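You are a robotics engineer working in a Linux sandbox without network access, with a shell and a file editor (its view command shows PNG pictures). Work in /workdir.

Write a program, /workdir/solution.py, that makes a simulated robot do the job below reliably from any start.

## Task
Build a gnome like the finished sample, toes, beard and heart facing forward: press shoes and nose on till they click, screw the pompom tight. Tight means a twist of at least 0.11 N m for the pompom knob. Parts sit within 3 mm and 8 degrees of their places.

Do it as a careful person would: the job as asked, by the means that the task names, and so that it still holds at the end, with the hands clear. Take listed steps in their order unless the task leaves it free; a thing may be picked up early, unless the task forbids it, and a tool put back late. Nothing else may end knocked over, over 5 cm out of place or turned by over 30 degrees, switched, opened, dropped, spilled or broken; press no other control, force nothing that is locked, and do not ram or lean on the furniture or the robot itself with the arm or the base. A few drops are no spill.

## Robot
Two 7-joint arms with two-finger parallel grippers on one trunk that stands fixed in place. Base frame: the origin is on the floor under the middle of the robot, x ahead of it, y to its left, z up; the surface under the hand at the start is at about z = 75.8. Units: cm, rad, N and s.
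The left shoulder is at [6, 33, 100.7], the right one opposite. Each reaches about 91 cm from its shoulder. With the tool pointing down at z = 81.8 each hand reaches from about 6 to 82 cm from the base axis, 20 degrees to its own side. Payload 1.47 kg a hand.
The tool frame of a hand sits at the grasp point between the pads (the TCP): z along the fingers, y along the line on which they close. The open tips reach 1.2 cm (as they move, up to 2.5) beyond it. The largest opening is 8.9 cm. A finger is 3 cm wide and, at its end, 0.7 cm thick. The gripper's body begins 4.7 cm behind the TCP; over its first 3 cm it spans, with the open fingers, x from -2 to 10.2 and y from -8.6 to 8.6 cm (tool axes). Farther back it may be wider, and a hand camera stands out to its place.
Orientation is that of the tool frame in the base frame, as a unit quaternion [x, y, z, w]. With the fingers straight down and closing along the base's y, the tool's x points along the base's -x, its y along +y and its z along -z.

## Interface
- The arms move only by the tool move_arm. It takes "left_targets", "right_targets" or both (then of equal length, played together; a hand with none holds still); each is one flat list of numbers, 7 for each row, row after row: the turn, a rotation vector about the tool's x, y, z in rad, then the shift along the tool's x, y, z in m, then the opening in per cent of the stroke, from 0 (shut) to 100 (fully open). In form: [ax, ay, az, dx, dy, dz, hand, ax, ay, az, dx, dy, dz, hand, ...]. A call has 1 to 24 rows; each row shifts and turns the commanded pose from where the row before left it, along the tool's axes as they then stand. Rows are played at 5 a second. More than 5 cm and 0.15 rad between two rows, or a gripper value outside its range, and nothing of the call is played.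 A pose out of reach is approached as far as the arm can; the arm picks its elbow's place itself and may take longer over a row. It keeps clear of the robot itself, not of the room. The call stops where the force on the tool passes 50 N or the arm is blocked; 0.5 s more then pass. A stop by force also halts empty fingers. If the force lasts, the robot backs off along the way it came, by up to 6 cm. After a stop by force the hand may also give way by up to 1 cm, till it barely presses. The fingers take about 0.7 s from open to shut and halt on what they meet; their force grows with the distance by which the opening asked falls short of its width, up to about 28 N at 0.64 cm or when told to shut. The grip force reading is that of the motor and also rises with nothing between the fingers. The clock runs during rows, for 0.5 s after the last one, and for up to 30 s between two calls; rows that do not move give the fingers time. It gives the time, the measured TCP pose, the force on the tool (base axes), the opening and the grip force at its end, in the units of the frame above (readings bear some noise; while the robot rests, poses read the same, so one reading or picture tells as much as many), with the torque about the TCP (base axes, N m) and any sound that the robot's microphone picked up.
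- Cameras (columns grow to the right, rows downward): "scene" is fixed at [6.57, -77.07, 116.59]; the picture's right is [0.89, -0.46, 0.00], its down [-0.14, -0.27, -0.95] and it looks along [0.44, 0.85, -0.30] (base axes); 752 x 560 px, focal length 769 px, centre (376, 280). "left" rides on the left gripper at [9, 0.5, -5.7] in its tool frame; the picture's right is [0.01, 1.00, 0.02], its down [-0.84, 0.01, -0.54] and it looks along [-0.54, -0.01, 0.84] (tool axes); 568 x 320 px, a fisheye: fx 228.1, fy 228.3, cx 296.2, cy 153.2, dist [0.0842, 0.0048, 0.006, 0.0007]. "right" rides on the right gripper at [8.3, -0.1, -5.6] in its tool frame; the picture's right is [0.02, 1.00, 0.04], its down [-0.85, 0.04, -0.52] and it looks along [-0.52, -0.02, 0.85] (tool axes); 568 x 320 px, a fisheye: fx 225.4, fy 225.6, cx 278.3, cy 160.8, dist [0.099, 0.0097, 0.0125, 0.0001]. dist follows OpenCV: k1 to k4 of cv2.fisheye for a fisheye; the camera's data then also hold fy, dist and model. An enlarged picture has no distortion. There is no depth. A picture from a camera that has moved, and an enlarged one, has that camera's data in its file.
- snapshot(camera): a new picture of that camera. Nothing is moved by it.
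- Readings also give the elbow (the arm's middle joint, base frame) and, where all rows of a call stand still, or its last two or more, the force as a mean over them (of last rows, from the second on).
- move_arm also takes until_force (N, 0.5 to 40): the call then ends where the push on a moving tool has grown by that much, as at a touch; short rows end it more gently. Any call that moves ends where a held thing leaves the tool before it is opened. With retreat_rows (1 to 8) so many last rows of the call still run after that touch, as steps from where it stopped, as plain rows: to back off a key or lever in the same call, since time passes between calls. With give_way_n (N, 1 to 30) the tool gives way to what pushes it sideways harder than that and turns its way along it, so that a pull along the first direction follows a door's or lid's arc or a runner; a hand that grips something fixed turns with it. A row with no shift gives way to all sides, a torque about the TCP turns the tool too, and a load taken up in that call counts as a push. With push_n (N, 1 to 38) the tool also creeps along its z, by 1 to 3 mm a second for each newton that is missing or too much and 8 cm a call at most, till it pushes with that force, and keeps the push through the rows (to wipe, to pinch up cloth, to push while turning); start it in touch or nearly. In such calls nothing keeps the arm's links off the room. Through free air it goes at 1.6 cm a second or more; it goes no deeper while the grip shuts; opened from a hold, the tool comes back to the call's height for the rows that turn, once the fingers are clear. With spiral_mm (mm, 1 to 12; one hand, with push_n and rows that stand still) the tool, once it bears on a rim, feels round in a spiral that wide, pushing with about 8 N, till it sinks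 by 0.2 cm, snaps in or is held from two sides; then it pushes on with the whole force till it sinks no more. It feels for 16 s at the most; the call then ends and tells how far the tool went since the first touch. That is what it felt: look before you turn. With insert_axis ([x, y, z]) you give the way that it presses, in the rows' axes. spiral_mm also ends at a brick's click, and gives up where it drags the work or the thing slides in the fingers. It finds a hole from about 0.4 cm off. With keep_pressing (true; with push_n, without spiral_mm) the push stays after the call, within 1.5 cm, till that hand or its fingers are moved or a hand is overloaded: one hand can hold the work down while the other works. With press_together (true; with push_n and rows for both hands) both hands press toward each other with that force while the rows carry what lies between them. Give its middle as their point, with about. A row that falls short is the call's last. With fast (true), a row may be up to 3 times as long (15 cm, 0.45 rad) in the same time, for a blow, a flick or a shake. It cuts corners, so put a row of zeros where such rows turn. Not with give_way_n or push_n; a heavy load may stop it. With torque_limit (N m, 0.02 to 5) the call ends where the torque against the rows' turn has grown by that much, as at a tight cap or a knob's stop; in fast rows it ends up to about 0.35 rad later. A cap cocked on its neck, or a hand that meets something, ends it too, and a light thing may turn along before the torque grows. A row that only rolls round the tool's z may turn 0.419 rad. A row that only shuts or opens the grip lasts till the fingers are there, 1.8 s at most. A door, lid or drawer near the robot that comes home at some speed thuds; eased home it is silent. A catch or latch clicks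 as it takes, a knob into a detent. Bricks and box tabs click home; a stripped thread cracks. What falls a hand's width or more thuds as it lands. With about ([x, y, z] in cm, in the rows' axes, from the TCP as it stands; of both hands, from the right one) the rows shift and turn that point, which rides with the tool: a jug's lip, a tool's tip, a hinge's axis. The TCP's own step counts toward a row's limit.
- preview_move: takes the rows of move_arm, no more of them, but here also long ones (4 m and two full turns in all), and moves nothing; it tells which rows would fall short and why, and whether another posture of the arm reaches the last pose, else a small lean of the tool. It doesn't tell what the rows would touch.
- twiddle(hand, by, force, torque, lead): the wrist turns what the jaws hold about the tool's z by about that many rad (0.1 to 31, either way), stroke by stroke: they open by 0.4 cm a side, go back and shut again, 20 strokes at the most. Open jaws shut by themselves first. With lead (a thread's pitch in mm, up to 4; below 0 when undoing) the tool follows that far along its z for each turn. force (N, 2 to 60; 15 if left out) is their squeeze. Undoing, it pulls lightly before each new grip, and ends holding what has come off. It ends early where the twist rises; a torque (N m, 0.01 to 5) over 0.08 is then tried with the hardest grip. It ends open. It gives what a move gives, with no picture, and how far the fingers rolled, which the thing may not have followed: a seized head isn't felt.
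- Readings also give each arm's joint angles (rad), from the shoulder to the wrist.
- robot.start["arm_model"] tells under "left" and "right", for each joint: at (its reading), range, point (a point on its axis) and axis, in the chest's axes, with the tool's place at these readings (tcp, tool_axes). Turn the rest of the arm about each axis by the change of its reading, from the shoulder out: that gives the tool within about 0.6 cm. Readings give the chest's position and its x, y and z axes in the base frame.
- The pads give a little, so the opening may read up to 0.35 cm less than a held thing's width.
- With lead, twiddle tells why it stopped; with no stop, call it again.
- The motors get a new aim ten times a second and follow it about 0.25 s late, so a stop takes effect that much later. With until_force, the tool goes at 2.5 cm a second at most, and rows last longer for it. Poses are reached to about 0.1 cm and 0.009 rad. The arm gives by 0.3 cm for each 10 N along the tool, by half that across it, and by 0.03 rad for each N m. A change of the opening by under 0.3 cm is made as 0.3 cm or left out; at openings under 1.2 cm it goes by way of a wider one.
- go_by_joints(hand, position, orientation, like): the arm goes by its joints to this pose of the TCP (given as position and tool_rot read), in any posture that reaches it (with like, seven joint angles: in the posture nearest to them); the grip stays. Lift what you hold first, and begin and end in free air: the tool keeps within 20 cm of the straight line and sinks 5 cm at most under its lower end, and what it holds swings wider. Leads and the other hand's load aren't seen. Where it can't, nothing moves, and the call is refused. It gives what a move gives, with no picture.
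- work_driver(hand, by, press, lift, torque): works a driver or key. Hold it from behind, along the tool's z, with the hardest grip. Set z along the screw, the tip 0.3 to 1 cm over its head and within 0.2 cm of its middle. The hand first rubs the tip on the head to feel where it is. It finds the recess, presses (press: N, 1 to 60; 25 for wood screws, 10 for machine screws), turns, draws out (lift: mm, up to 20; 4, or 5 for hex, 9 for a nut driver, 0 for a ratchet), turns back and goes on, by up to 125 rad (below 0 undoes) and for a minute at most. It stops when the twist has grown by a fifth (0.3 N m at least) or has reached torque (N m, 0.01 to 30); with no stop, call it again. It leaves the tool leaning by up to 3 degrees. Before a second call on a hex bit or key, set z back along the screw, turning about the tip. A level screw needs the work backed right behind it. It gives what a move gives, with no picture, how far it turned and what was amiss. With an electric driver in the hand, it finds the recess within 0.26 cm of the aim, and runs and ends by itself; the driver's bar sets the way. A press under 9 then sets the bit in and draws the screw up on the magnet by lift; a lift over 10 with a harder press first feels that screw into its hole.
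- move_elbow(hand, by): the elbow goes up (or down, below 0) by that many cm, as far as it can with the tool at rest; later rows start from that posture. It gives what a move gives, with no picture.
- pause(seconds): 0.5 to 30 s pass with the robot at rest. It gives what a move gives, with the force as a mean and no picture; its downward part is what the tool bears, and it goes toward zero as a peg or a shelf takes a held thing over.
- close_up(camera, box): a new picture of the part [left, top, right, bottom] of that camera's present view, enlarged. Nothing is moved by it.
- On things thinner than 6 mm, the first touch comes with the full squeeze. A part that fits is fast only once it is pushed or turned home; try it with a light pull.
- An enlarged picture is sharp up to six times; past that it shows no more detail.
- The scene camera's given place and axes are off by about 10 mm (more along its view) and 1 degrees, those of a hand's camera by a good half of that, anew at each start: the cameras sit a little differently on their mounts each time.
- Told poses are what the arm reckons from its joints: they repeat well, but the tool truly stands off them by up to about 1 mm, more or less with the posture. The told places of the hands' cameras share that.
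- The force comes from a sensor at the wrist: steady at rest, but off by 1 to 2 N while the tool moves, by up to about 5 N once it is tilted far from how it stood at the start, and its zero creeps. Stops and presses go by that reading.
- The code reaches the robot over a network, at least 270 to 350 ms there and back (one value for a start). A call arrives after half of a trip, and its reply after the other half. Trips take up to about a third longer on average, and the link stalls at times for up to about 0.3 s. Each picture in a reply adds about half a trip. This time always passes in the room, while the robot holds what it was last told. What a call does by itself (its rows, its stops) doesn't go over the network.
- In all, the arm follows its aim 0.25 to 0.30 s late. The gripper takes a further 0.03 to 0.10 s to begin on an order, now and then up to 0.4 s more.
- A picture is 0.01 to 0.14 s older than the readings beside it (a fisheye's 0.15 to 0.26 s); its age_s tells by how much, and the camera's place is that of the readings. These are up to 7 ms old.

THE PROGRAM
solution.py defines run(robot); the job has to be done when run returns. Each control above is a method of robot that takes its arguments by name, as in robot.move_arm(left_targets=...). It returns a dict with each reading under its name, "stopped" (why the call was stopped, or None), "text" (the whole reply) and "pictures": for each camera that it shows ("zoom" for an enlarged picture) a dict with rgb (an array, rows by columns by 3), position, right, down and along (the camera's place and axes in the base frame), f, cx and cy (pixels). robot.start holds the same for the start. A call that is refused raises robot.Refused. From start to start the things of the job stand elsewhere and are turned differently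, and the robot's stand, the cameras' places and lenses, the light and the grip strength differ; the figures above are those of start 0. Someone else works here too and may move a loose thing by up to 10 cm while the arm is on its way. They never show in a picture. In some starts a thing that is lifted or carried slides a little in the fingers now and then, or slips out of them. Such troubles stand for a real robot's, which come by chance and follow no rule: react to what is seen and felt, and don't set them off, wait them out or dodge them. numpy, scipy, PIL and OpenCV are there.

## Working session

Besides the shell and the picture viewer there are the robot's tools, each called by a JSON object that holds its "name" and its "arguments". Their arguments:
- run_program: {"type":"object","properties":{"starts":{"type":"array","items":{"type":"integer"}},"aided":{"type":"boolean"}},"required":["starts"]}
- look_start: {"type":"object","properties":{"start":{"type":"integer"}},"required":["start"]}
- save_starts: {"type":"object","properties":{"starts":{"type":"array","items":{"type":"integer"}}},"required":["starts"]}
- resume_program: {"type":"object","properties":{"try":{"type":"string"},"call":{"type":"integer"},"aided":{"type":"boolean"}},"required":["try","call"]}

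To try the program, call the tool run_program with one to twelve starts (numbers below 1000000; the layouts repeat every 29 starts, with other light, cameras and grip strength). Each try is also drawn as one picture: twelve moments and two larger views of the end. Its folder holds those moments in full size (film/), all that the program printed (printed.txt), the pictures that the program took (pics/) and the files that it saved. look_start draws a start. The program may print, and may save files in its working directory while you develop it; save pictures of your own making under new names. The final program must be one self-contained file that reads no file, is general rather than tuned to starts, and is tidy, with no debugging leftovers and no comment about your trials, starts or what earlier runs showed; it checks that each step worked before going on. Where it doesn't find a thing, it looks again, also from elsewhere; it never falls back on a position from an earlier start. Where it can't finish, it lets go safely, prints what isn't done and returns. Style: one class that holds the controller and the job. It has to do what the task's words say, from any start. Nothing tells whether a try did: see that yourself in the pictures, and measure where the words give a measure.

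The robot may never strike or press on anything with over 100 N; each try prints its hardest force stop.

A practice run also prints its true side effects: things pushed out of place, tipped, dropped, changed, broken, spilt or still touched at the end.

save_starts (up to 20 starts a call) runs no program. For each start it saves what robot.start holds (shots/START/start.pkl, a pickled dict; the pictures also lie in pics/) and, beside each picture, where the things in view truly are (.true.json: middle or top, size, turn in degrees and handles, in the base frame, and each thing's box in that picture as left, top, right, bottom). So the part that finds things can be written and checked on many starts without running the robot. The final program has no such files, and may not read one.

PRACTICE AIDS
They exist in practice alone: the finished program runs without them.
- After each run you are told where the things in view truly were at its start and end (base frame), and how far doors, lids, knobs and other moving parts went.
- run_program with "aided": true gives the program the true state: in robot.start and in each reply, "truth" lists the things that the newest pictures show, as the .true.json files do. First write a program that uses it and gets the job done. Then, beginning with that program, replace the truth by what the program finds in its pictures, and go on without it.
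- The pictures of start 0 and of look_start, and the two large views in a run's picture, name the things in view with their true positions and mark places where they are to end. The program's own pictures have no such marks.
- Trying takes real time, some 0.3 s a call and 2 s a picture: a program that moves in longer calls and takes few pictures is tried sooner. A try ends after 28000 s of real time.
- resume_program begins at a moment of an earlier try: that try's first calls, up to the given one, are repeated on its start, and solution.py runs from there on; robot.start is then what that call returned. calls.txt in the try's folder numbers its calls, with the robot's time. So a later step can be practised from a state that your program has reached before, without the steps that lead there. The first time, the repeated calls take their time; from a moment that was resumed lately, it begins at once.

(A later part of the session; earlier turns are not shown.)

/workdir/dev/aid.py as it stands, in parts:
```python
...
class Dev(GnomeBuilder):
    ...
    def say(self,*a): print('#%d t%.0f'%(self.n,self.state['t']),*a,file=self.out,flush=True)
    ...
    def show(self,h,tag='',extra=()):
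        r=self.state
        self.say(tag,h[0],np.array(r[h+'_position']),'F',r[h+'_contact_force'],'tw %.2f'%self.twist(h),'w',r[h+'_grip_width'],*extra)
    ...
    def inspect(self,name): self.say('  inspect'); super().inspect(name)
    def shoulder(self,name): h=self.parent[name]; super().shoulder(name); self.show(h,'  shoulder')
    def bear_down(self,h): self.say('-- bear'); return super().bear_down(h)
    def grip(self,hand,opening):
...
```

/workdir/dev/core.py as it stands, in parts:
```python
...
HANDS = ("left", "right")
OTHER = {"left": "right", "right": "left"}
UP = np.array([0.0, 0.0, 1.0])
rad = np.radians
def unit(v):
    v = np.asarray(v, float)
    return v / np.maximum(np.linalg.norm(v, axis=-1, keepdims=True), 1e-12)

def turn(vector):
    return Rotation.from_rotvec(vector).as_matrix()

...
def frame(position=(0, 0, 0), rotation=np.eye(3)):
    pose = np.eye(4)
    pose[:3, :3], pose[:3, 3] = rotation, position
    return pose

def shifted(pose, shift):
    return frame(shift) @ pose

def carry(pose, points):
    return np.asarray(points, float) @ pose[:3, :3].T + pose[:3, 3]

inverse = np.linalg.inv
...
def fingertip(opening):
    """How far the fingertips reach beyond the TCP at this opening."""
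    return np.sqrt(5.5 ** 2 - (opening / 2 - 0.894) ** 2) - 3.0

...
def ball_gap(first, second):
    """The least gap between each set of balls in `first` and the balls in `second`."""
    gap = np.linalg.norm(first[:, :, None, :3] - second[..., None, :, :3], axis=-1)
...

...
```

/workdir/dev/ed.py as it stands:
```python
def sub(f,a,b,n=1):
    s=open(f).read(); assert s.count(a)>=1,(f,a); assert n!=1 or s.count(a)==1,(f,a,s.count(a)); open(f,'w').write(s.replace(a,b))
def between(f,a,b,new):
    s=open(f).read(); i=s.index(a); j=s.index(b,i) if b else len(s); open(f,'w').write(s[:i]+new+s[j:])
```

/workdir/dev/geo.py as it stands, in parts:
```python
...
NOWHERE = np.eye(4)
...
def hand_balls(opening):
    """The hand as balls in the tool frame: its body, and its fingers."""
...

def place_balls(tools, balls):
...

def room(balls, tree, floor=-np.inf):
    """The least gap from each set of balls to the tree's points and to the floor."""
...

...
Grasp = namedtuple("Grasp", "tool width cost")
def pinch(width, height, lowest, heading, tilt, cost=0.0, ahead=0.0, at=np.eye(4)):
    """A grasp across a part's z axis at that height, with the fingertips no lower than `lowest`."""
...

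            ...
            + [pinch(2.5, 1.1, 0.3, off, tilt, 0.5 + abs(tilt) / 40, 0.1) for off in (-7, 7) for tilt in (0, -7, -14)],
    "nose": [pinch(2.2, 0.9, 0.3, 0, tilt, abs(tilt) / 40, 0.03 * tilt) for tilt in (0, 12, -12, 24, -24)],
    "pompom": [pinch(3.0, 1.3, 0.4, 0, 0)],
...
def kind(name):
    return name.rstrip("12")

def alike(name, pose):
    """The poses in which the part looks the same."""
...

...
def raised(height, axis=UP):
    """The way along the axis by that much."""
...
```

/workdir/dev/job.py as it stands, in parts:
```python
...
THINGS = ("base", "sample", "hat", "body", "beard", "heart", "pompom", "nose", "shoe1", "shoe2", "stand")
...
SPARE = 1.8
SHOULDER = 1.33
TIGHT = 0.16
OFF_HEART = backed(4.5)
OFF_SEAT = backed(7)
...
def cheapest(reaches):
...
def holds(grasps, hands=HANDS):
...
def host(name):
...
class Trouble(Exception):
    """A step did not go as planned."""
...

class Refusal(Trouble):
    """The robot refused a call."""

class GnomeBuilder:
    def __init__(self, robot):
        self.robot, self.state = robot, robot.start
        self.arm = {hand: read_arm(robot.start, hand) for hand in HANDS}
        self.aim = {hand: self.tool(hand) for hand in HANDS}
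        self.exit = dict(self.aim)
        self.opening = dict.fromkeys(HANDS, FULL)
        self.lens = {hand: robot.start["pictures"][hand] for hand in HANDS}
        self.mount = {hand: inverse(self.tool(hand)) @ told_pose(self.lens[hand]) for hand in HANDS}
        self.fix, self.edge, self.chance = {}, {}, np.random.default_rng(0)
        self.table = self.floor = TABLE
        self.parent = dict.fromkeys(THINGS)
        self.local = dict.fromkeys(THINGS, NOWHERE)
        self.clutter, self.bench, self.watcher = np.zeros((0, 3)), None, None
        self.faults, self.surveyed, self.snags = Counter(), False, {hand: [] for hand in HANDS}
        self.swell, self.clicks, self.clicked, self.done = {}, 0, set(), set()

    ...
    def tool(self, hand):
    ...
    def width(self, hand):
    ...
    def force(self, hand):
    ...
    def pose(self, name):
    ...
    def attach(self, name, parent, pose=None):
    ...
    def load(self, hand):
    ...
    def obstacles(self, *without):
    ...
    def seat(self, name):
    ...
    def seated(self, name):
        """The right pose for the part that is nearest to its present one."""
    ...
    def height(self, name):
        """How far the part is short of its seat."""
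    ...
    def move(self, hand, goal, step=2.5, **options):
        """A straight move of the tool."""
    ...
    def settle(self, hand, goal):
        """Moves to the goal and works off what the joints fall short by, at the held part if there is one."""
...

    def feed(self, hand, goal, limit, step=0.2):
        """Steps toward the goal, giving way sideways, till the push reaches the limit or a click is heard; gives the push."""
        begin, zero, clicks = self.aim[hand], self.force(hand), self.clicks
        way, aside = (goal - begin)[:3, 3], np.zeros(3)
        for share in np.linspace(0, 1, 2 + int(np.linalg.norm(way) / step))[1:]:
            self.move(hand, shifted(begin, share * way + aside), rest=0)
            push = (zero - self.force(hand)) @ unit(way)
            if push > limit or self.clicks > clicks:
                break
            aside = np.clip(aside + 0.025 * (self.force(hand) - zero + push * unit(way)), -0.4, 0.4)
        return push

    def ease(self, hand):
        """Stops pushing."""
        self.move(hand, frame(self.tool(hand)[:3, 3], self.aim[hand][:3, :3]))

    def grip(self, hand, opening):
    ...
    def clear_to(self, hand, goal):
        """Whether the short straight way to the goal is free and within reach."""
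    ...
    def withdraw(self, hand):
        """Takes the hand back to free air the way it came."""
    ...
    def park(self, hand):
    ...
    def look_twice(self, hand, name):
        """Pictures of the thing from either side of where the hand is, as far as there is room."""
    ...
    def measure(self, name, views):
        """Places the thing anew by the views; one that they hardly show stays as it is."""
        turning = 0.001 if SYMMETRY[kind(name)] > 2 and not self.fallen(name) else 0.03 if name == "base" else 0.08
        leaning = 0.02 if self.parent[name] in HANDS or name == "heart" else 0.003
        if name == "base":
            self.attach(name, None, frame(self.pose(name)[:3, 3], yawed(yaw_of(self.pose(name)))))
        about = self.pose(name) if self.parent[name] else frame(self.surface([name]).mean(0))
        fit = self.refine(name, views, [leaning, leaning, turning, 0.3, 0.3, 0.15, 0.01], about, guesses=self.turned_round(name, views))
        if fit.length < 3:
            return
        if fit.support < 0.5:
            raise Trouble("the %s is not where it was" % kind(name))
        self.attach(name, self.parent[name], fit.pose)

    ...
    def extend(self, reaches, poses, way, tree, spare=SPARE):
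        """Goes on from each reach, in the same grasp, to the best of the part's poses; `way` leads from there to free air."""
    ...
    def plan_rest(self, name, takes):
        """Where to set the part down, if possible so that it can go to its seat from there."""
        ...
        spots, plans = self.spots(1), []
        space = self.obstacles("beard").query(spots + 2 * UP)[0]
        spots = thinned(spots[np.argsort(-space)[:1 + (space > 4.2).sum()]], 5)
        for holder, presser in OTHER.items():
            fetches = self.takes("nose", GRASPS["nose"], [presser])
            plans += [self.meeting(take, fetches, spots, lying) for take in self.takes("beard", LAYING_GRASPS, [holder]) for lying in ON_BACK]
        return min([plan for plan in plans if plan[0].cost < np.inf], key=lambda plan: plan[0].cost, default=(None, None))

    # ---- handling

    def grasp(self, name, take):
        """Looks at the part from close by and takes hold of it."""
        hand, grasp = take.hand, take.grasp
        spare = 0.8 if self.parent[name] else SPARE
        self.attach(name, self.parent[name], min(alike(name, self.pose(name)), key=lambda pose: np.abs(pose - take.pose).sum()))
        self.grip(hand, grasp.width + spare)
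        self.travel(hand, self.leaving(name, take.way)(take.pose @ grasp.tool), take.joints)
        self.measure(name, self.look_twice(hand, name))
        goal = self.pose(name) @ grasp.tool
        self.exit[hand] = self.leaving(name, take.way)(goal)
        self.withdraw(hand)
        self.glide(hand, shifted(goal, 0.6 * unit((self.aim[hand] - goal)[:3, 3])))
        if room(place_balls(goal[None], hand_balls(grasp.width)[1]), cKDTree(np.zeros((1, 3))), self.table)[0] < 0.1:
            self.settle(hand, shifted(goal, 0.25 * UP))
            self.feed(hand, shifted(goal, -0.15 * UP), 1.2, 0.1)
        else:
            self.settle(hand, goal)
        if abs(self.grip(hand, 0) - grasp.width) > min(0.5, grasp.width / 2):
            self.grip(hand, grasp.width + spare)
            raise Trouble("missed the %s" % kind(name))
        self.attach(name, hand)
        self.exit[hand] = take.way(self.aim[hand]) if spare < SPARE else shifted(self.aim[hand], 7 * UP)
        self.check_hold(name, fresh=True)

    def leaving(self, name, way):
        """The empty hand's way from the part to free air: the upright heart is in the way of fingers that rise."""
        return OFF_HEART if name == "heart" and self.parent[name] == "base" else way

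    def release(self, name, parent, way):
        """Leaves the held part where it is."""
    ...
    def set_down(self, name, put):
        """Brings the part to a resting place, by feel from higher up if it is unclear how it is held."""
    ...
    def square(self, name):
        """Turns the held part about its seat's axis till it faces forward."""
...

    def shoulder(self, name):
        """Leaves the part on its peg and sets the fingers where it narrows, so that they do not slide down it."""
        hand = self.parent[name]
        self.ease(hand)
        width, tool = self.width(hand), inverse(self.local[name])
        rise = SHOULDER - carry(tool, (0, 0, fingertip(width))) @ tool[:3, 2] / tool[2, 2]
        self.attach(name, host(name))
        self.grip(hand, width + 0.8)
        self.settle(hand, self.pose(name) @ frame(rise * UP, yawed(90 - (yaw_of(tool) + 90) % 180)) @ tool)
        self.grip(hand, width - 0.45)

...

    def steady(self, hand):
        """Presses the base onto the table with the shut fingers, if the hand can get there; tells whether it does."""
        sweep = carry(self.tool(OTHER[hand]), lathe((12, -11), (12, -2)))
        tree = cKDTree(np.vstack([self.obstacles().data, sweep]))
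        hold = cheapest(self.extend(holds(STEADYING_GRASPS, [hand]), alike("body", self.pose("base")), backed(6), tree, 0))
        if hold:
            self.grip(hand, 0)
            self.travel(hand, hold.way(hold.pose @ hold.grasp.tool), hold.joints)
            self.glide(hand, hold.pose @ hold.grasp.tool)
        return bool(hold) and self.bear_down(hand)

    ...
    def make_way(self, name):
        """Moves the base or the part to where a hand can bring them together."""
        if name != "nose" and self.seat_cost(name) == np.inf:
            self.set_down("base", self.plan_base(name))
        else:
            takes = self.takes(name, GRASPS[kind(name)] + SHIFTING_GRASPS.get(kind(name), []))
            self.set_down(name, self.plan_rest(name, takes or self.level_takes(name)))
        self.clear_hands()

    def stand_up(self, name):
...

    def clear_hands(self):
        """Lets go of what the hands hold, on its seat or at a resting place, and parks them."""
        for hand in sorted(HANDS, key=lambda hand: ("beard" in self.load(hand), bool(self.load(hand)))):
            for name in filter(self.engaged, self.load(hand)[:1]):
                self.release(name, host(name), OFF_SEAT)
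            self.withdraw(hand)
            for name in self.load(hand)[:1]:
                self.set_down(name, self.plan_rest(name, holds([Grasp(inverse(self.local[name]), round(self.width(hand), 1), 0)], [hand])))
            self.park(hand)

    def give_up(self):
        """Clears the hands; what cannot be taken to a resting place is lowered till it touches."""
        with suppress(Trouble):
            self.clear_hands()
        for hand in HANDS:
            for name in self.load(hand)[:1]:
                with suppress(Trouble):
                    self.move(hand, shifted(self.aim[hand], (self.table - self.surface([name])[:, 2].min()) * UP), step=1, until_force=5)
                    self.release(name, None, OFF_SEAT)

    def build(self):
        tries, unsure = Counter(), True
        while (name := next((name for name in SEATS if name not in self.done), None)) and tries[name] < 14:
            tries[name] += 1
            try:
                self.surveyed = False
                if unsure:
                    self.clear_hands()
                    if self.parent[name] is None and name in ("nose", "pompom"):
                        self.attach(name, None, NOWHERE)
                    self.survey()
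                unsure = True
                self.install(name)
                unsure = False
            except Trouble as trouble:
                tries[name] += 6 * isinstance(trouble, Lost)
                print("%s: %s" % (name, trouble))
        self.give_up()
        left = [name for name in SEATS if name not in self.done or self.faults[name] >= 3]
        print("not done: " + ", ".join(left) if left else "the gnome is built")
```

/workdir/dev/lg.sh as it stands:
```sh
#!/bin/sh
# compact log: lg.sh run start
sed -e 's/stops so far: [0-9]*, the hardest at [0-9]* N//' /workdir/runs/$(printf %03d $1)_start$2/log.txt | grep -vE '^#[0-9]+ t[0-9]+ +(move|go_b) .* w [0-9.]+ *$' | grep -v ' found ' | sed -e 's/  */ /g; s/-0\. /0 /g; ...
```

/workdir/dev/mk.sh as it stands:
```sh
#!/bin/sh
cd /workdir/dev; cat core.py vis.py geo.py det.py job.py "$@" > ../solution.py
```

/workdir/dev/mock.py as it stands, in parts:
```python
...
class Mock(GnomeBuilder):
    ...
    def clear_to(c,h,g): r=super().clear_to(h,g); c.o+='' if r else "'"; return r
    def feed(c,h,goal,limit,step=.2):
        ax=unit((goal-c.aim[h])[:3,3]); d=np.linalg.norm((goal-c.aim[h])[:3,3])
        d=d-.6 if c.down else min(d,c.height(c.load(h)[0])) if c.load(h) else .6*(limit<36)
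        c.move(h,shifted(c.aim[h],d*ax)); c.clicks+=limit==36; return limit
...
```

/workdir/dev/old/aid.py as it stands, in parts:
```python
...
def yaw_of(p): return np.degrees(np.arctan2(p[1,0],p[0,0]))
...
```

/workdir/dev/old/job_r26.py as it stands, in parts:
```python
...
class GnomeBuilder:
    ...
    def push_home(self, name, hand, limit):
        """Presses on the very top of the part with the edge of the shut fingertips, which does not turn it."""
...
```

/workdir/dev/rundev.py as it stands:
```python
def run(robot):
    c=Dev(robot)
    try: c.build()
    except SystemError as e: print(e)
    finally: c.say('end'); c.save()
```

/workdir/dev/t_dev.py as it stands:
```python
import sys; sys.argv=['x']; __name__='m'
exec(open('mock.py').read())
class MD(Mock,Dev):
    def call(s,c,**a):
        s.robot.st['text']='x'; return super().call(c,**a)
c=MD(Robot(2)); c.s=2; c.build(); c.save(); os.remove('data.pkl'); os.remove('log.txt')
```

```bash
cd /workdir/dev && for s in 310 316 344 346; do echo "== $s"; ./lg.sh 32 $s | awk '/== heart/{f=1} f' | awk '/==/{printf "\n%s:",$4} / grip /{printf " tilt%s",$NF} /feed/ && / h /{printf " h%s",$NF} /bear/ && /--/{printf " BEAR"} /inspect/{printf " INSP"} /fit.* heart (base|left|right)/{match($0,/\] [-0-9.]+ d /); y=substr($0,RSTART+2,RLENGTH-5); printf " %s%.0f(%s)",substr($5,1,1),(y-b+450+360)%180-90,$NF} /fit.* base None/{match($0,/\] [-0-9.]+ d /); b=substr($0,RSTART+2,RLENGTH-5)} /!!/{printf " !!"}' | cut -c1-330 | tail -5; echo; done; ./lg.sh 32 316 | awk '/^#50[0-9] /{f=1} /^#680/{exit} f' | grep -vE '(hat|body|sample|beard|pompom|nose|base) None' | cut -c1-150 | head -24
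```

```text
== 310
heart: tilt-0 l-37(129) l27(71) h-0.20
heart: tilt-45 l-29(16) l0(173) l10(179) l5(174) h1.67 l1(174) h1.65 l1(175) h1.65 l1(176) h1.62 l1(176) h0.98 l1(177) h0.05 INSP b4(180)
hat: tilt0 h9.38 h0.22 INSP b4(-180)
pompom: tilt-0 h0.69 BEAR tilt0 tilt-0 tilt0 tilt0 tilt0 tilt0 tilt-0 tilt0 tilt-0 BEAR INSP b5(179)
heart: b2(-4) tilt58 r2(-4) r2(-4) h-0.01 INSP b5(-0)

== 316
heart: !!
heart: tilt-35 r9(80) r0(4) r-4(0) r-1(4) h0.90 r-1(3) h-0.03 INSP b-5(-0)
hat: tilt-0 h9.33 h0.30 INSP b-5(-0)
heart: b-5(-0) tilt55 r-6(-1) r-6(-1) h-0.10 INSP b1(1)
pompom: tilt-0 h1.10 h1.02 h1.12 h1.10 h0.61 BEAR tilt0 BEAR tilt0 tilt0 tilt0 tilt0 tilt0 tilt0 tilt0 tilt0 BEAR INSP b4(-0)

== 344

heart: tilt-0 r33(41) r-2(23) h-0.15
heart: tilt-35 r-2(-158) r0(180) r0(-179) r0(-179) h0.89 r0(-180) h0.00 INSP b-1(180)
hat: tilt0 h9.41 h0.30 INSP b-0(-179)
pompom: tilt0 h1.12 h1.15 h1.16 h1.19 h0.74 BEAR tilt-0 tilt-0 tilt-0 tilt-0 tilt-0 tilt-1 tilt-0 tilt-0 tilt-0 BEAR INSP b-4(-180)

== 346

heart: tilt-34 r45(142) r0(179) r1(-179) r0(-180) h0.90 r0(-180) h0.01 INSP b-2(180)
hat: tilt0 h9.31 h0.29 INSP b-1(180)
pompom: tilt-0 h0.78 BEAR tilt0 tilt1 tilt0 tilt1 tilt1 tilt1 tilt1 tilt1 tilt0 BEAR INSP b-6(-180)
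heart: b-5(-179) tilt56 r-6(-180) r-6(-180) h0.01 INSP b-2(-180)

#500 t830 fit68 heart None [40.47 -6.95 77.36] -56.2 d [-0.13 -0.03 0] [0 0.1 0.3] sup 0.95 len 25 err [0 0.1 0] -115
#506 t839 feed 0.07:-0 0.12:1 0.12:3
#507 t840 grip l [44.23 -0.61 79.64] F [1.1, -0.2, 2.4] tw -0.01 w 0.59 G 26.9 tilt -45
#508 t840 fit69 heart left [40.41 -6.92 77.38] -36.5 d [0.02 -0.06 -0.01] [-0.3 -0.1 0] sup 0.96 len 9 err [0 0.1 0] -96
#512 t848 go_b l [45.2 -8.42 92.49] F [0.0, 0.3, -0.2] tw 0.00 w 0.0 heard: thud stopped (left hand): the held thing left the tool; the commanded pose
#512 t848 !! the heart slipped out
#549 t906 tour left edge 70 table 76.88
#582 t954 tour right edge 63 table 76.88
#582 t954 == heart
#582 t954 -- set down heart
#592 t986 fit76 heart None [43.26 -20.99 77.5] -171.2 d [0.03 0.01 -0.04] [-0.1 0 0.1] sup 0.91 len 46 err [-0.1 0.1 0.1] -90
#594 t991 move r [42.54 -10.42 80.48] F [0.4, 0.0, -0.1] tw 0.02 w 3.81 stopped in row 8 (right hand): the force on the tool changed by as much as was
#595 t992 move r [42.55 -10.4 80.47] F [0.4, -0.5, 0.0] tw 0.02 w 3.81 stopped in row 1 (right hand): the force on the tool changed by as much as was 
#597 t995 move r [42.59 -10.37 80.48] F [1.2, -0.2, -0.1] tw 0.01 w 3.75 stopped in row 1 (right hand): the force on the tool changed by as much as wa
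#598 t996 move r [42.55 -10.37 80.48] F [0.4, -0.4, -0.2] tw 0.02 w 3.81 stopped in row 1 (right hand): the force on the tool changed by as much as wa
#599 t998 move r [42.54 -10.32 80.47] F [1.1, -0.6, 0.0] tw 0.01 w 3.75 stopped in row 1 (right hand): the force on the tool changed by as much as was
#600 t999 move r [42.56 -10.33 80.47] F [0.8, -0.2, -0.3] tw 0.03 w 3.75 stopped in row 1 (right hand): the force on the tool changed by as much as wa
#600 t999 !! something is in the right hand's way
#639 t1057 tour left edge 70 table 76.88
#672 t1107 tour right edge 63 table 76.88
#672 t1107 fit80 heart None [43.28 -20.96 77.58] -156.2 d [-0.08 -0.03 0.02] [-0.6 0.1 0.4] sup 0.94 len 131 err [0 0 0.2] -76
#672 t1107 == heart
#672 t1107 !! no hand can move the heart
#706 t1163 tour left edge 70 table 76.88
```

```bash
cd /workdir/dev
cat > e10.py <<'EOF'
from ed import *
f='job.py'
sub(f,'SHOULDER = 1.33\n','')
between(f,'    def feed(self','    def ease(','''    def feed(self, hand, goal, limit, step=0.2, depth=np.inf):
        """Steps toward the goal, giving way sideways, till the push or the depth is reached or a click is heard; gives the push."""
        begin, start, zero, clicks = self.aim[hand], self.tool(hand), self.force(hand), self.clicks
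        way, aside = (goal - begin)[:3, 3], np.zeros(3)
        for share in np.linspace(0, 1, 2 + int(np.linalg.norm(way) / step))[1:]:
            self.move(hand, shifted(begin, share * way + aside), rest=0)
            push = (zero - self.force(hand)) @ unit(way)
            if push > limit or self.clicks > clicks or (self.tool(hand) - start)[:3, 3] @ unit(way) > depth:
                break
            aside = np.clip(aside + 0.025 * (self.force(hand) - zero + push * unit(way)), -0.4, 0.4)
        return push

''')
between(f,'    def shoulder(self','    def steady(','''    def push_home(self, name, hand):
        """Presses on the very top of the part with the shut fingertips; on a shoe with their corner, which does not turn it."""
        self.attach(name, host(name), self.seated(name))
        self.measure(name, self.look_twice(hand, name))
        if abs(yaw_of(inverse(self.seated(name)) @ self.pose(name))) > 3:
            raise Trouble("the %s has turned on its peg" % kind(name))
        (front, _, axis), self.opening[hand] = self.pose(name)[:3, :3].T, 0
        lean, side = np.arcsin(-axis @ self.aim[hand][:3, 0]), np.sign(front @ self.aim[hand][:3, 0])
        wanted = 0 if name == "nose" else side * max(side * lean, rad(14))
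        leaning = self.aim[hand] @ frame(rotation=turn([0, lean - wanted, 0]))
        if self.clear_to(hand, leaning) and self.clear_to(hand, shifted(leaning, -4 * axis)):
            self.exit[hand], lean = leaning, wanted
        self.move(hand, self.exit[hand], rest=4)
        corner = 1.4 * np.sign(lean) * (name != "nose" or abs(lean) > 0.08)
        self.settle(hand, frame(carry(self.pose(name), 2.45 * UP), self.aim[hand][:3, :3]) @ frame((-corner, 0, -fingertip(0))))
        self.feed(hand, shifted(self.aim[hand], -5.2 * axis), 36, 0.3, 1.1)
        self.withdraw(hand)

    def press(self, name, give):
        """Presses the part onto its peg till it clicks: in the grip, and then harder than the grip can."""
        hand, clicks = give.hand, self.clicks
        self.square(name)
        try:
            self.feed(hand, shifted(self.aim[hand], -(self.height(name) + 1.1) * self.seat(name)[:3, 2]), 14)
            self.release(name, host(name), give.way)
            for _ in range(3):
                if self.clicks == clicks:
                    self.push_home(name, hand)
        finally:
            if self.clicks > clicks:
                self.clicked.add(name)
                self.done.add(name)

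''')
sub('geo.py','pinch(2.2, 0.9, 0.3, 0, tilt, abs(tilt) / 40','pinch(2.2, 0.9, 0.3, 0, tilt, abs(tilt) / 25')
sub('aid.py',"    def shoulder(self,name): h=self.parent[name]; super().shoulder(name); self.show(h,'  shoulder')\n","    def push_home(self,name,h): super().push_home(name,h); self.say('-- push lean %.0f'%np.degrees(np.arcsin(-self.pose(name)[:3,2]@self.aim[h][:3,0])))\n")
EOF
python e10.py; grep -n "not where it was" job.py
```

```text
421:            raise Trouble("the %s is not where it was" % kind(name))
431:                    raise Trouble("the %s is not where it was" % name)
```

```bash
cd /workdir/dev && cat > e11.py <<'EOF'
from ed import *
f='job.py'
between(f,'        (front, _, axis), self.opening','    def press(','''        self.grip(hand, 0)
        axis, goal = self.pose(name)[:3, 2], self.plan_push(name, hand)
        self.exit[hand] = shifted(goal, 4 * axis)
        self.withdraw(hand)
        self.settle(hand, goal)
        self.feed(hand, shifted(self.aim[hand], -5.2 * axis), 36, 0.3, 1.1)
        self.ease(hand)
        self.withdraw(hand)

''')
sub(f,'''"""Presses on the very top of the part with the shut fingertips; on a shoe with their corner, which does not turn it."""''','''"""Presses on the very top of the part with the shut fingertips."""''')
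sub(f,'''    # ---- handling
''','''    def plan_push(self, name, hand):
        """The shut hand's pose just over the part: if there is room, flat on the nose, and with a corner on a shoe so as not to turn it."""
        (front, _, axis), tool, other = self.pose(name)[:3, :3].T, self.aim[hand][:3, :3], OTHER[hand]
        neighbour = place_balls(self.tool(other)[None], np.vstack(hand_balls(round(self.width(other), 1))))[0]
        present, side = np.arcsin(-axis @ tool[:, 0]), np.sign(front @ tool[:, 0])
        for lean in (0 if name == "nose" else side * max(side * present, rad(14)), present):
            corner = 1.4 * np.sign(lean) * (name != "nose" or abs(lean) > 0.08)
            goal = frame(carry(self.pose(name), 2.45 * UP), tool @ turn([0, present - lean, 0])) @ frame((-corner, 0, -fingertip(0)))
            body = place_balls(goal[None], hand_balls(0)[0])
            if min(room(body, self.obstacles()), ball_gap(body, neighbour)) > 0.5 and self.clear_to(hand, shifted(goal, 4 * axis)):
                break
        return goal

    # ---- handling
''')
sub(f,'''class Refusal(''','''class Moved(Trouble):
    """A thing is not where it was."""

class Refusal(''')
sub(f,'raise Trouble("the %s is not where it was"','raise Moved("the %s is not where it was"',2)
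sub(f,'''        self.local = dict.fromkeys(THINGS, NOWHERE)
''','''        self.local, self.taken = dict.fromkeys(THINGS, NOWHERE), {}
''')
sub(f,'''        self.attach(name, hand)
        self.exit[hand] = take.way''','''        self.taken[name] = self.pose(name)
        self.attach(name, hand)
        self.exit[hand] = take.way''')
between(f,'    def clear_hands(self','    def give_up(','''    def put_away(self, name, wary):
        """Sets the held part down; when wary of things that were moved, by a high way and where it lay before."""
        hand = self.parent[name]
        held = holds([Grasp(inverse(self.local[name]), round(self.width(hand), 1), 0)], [hand])
        back = wary and cheapest(self.extend(held, alike(name, self.taken[name]), raised(19), self.obstacles(name)))
        high = shifted(self.aim[hand], max(self.table + 22 - self.pose(name)[2, 3], 0) * UP)
        if wary and self.clear_to(hand, high):
            self.exit[hand] = high
            self.withdraw(hand)
        self.set_down(name, back or self.plan_rest(name, held))

    def clear_hands(self, wary=False):
        """Lets go of what the hands hold, on its seat or at a resting place, and parks them; a loose nose comes off the beard."""
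        for hand in sorted(HANDS, key=lambda hand: ("beard" in self.load(hand), bool(self.load(hand)))):
            for name in filter(self.engaged, self.load(hand)[:1]):
                if name != "nose" or name in self.clicked:
                    self.release(name, host(name), OFF_SEAT)
            self.withdraw(hand)
            for name in self.load(hand)[:1]:
                self.put_away(name, wary)
            self.park(hand)

''')
sub(f,'''        tries, unsure = Counter(), True
''','''        tries, unsure, wary = Counter(), True, False
''')
sub(f,'''                    self.clear_hands()
                    if self.parent[name] is None''','''                    self.clear_hands(wary)
                    if self.parent[name] is None''')
sub(f,'''                tries[name] += 6 * isinstance(trouble, Lost)
''','''                tries[name] += 6 * isinstance(trouble, Lost)
                wary = isinstance(trouble, Moved)
''')
sub('aid.py','''    def clear_hands(self):
        try: super().clear_hands()''','''    def clear_hands(self,wary=False):
        try: super().clear_hands(wary)''')
sub('mock.py','def feed(c,h,goal,limit,step=.2):','def feed(c,h,goal,limit,step=.2,depth=0):')
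sub('mock.py',"    down=0\n","""    down=0
    def push_home(c,n,h): super().push_home(n,h); c.o+=' P%.0f'%np.degrees(np.arcsin(-c.pose(n)[:3,2]@c.aim[h][:3,0]))
    def insert(c,n,g):
        if n=='nose' or n[:2]=='sh': c.o+=' t%.0f'%np.degrees(np.arcsin(-g.grasp.tool[2,0]))
        if os.environ.get('MOVE') and n not in c.__dict__.setdefault('mv',set()): c.mv.add(n); raise Moved('m')
        super().insert(n,g)
    def put_away(c,n,w):
        super().put_away(n,w); c.o+='B' if np.linalg.norm((c.pose(n)-c.taken[n])[:3,3])<.5 else 'N'
""")
EOF
python e11.py; export OMP_NUM_THREADS=1; (MOVE=1 python mock.py 20 28 3 > /tmp/m1 2>&1 &  python mock.py 21 25 26 27 0 1 2 > /tmp/m2 2>&1; wait); cat /tmp/m1 /tmp/m2
```

```text
20 sho:r1.6>2.8 t-7 <shoe1: m> [>0.9]B sho:r1.6>2.8 t-7'' P-14 sho:l0.4>1.2 t21 <shoe2: m> [>0.1]B sho:l0.4>1.2 t21 P21 bod:l0.0>0.1 <body: m> [>0.0]B bod:l0.0>0.1 bea:r0.5>1.3 nos:l0.0>0.0 t-0 <nose: m> [>0.0]B [>1.2]B bea:l0.2>2.9 nos:r0.0>0.0 t-0' P0 [>-0.4]B bea:l0.0>0.1 <beard: m> [>0.0]B bea:l0.0>0.1' [ hea:l0.7>3.3] hea:l0.3>1.1 <heart: m> [>0.2]B hea:l0.3>1.1' hat:r0.0>1.0 <hat: m> [>0.0]B hat:r0.0>1.0 pom:r0.0>0.0 <pompom: m> [>0.0]B pom:r0.0>0.0 steady 666 calls 52s
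28 sho:l0.5>0.9 t21 <shoe1: m> [>0.1]B sho:l0.5>0.9 t21 P21 sho:r0.4>0.9 t21 <shoe2: m> [>0.8]N sho:r0.4>0.9 t21 P21 bod:r0.0>0.1 <body: m> [>0.0]B bod:r0.0>0.1 bea:r1.1>2.4 nos:l0.5>0.0 t12 <nose: m>' [>0.1]B [>1.1]B bea:r0.5>1.8 nos:l0.5>0.0 t12'' P12 [>0.3]B bea:l0.2>0.2 <beard: m> [>1.2]B bea:l0.2>0.2' hea:l1.4>2.6 <heart: m> [>1.2]B hea:l1.4>2.6' hat:l0.0>1.0 <hat: m> [>0.0]B hat:l0.0>1.0 pom:r0.0>0.0 <pompom: m> [>0.0]B pom:r0.0>0.0 steady 643 calls 67s
3 sho:r0.4>0.9 t21 <shoe1: m> [>0.0]B sho:r0.4>0.9 t21 P21 sho:r0.5>0.9 t21 <shoe2: m>' [>0.1]B sho:r0.5>0.9 t21 P21 bod:r0.0>0.1 <body: m> [>0.0]B bod:r0.0>0.1 bea:r0.3>1.4 nos:l0.0>0.0 t-0 <nose: m> [>0.0]B [>0.0]B [ nos:l0.0>-0.3] bea:r0.3>4.0 nos:l0.0>0.0 t-0 P0 [>0.8]B bea:l0.2>0.2 <beard: m> [>0.0]B bea:l0.2>0.2' hea:r1.5>2.2 <heart: m> [>2.2]B hea:r1.5>2.2' hat:r0.0>1.0 <hat: m> [>0.0]B hat:r0.0>1.0 pom:r0.0>0.0 <pompom: m> [>0.2]B pom:r0.0>0.0 steady 652 calls 100s
21 sho:l0.5>0.9 t21 P21 sho:l1.0>2.6 t-7'' P-14 bod:r0.0>0.1 bea:l0.3>0.9 nos:r0.2>0.0 t-0 P-0 [>-0.4]B bea:l0.0>0.1' hea:r0.5>1.5' hat:r0.0>1.0 pom:r0.0>0.0 steady 405 calls 47s
25 sho:r0.4>0.9 t21 P21 sho:r0.4>0.9 t21 P21 bod:r0.0>0.1 bea:r0.3>1.2 nos:l0.1>0.0 t-0'' P0 [>0.2]B bea:l0.0>0.1' [ hea:r0.4>0.9] hea:r0.3>1.1' hat:r0.0>1.0 pom:r0.0>0.1 steady 424 calls 55s
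26 sho:r0.5>0.9 t21 P21 sho:r1.8>2.3 t21 P21 bod:r0.0>0.1 bea:l0.3>1.0 nos:r0.0>0.0 t-0 P0 [>-0.1]B bea:r0.0>0.1' hea:l0.2>1.8' hat:r0.0>1.0 pom:r0.0>0.0 steady 410 calls 56s
27 sho:l0.6>1.1 t21 P21 sho:r0.4>0.9 t21 P21 bod:r0.0>0.1 bea:r0.4>0.9 nos:l0.0>0.0 t-0 P-0 [>0.5]B bea:r0.0>0.1' hea:r0.9>1.6' hat:l0.0>1.0 pom:l0.5>0.5 steady 417 calls 41s
0 sho:r0.4>0.9 t21 P21 sho:l0.6>1.3 t21 P21 bod:r0.0>0.1 bea:r0.3>0.8 nos:l0.0>0.0 t-0 P0 [>-0.4]B bea:l0.0>0.0' hea:l0.3>1.1'' hat:l0.0>1.0 pom:r0.0>0.0 steady 405 calls 59s
1 sho:r1.2>2.3 t-7'' P-14 sho:r0.4>0.9 t21 P21 bod:r0.0>0.1 bea:r0.3>0.8 nos:l0.0>0.0 t-0'' P-0 [>-0.1]B bea:l0.0>0.1' hea:l1.1>2.6' hat:r0.0>1.0 pom:l0.0>0.0 steady 415 calls 41s
2 sho:l2.7'>3.2 t21 P21 [ sho:l1.1>2.6] sho:r0.8>1.3 t21 P21 bod:r0.0>0.1 bea:l0.3>1.3 nos:r0.1>0.0 t-0 P0 [>-0.1]B bea:l0.0>0.1' hea:r0.3>1.1' hat:r0.5>1.1 pom:r0.0>0.0 steady 443 calls 52s
```

```bash
cd /workdir/dev && python - <<'EOF'
from ed import *
sub('job.py','''        if fit.support < 0.5:
            raise Moved(''','''        if fit.support < 0.5 or self.parent[name] in THINGS and np.hypot(*(inverse(self.seat(name)) @ fit.pose)[:2, 3]) > 0.7:
            raise Moved(''')
EOF
OMP_NUM_THREADS=1 python t_dev.py; ./mk.sh aid.py rundev.py
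```

```text
the gnome is built
```

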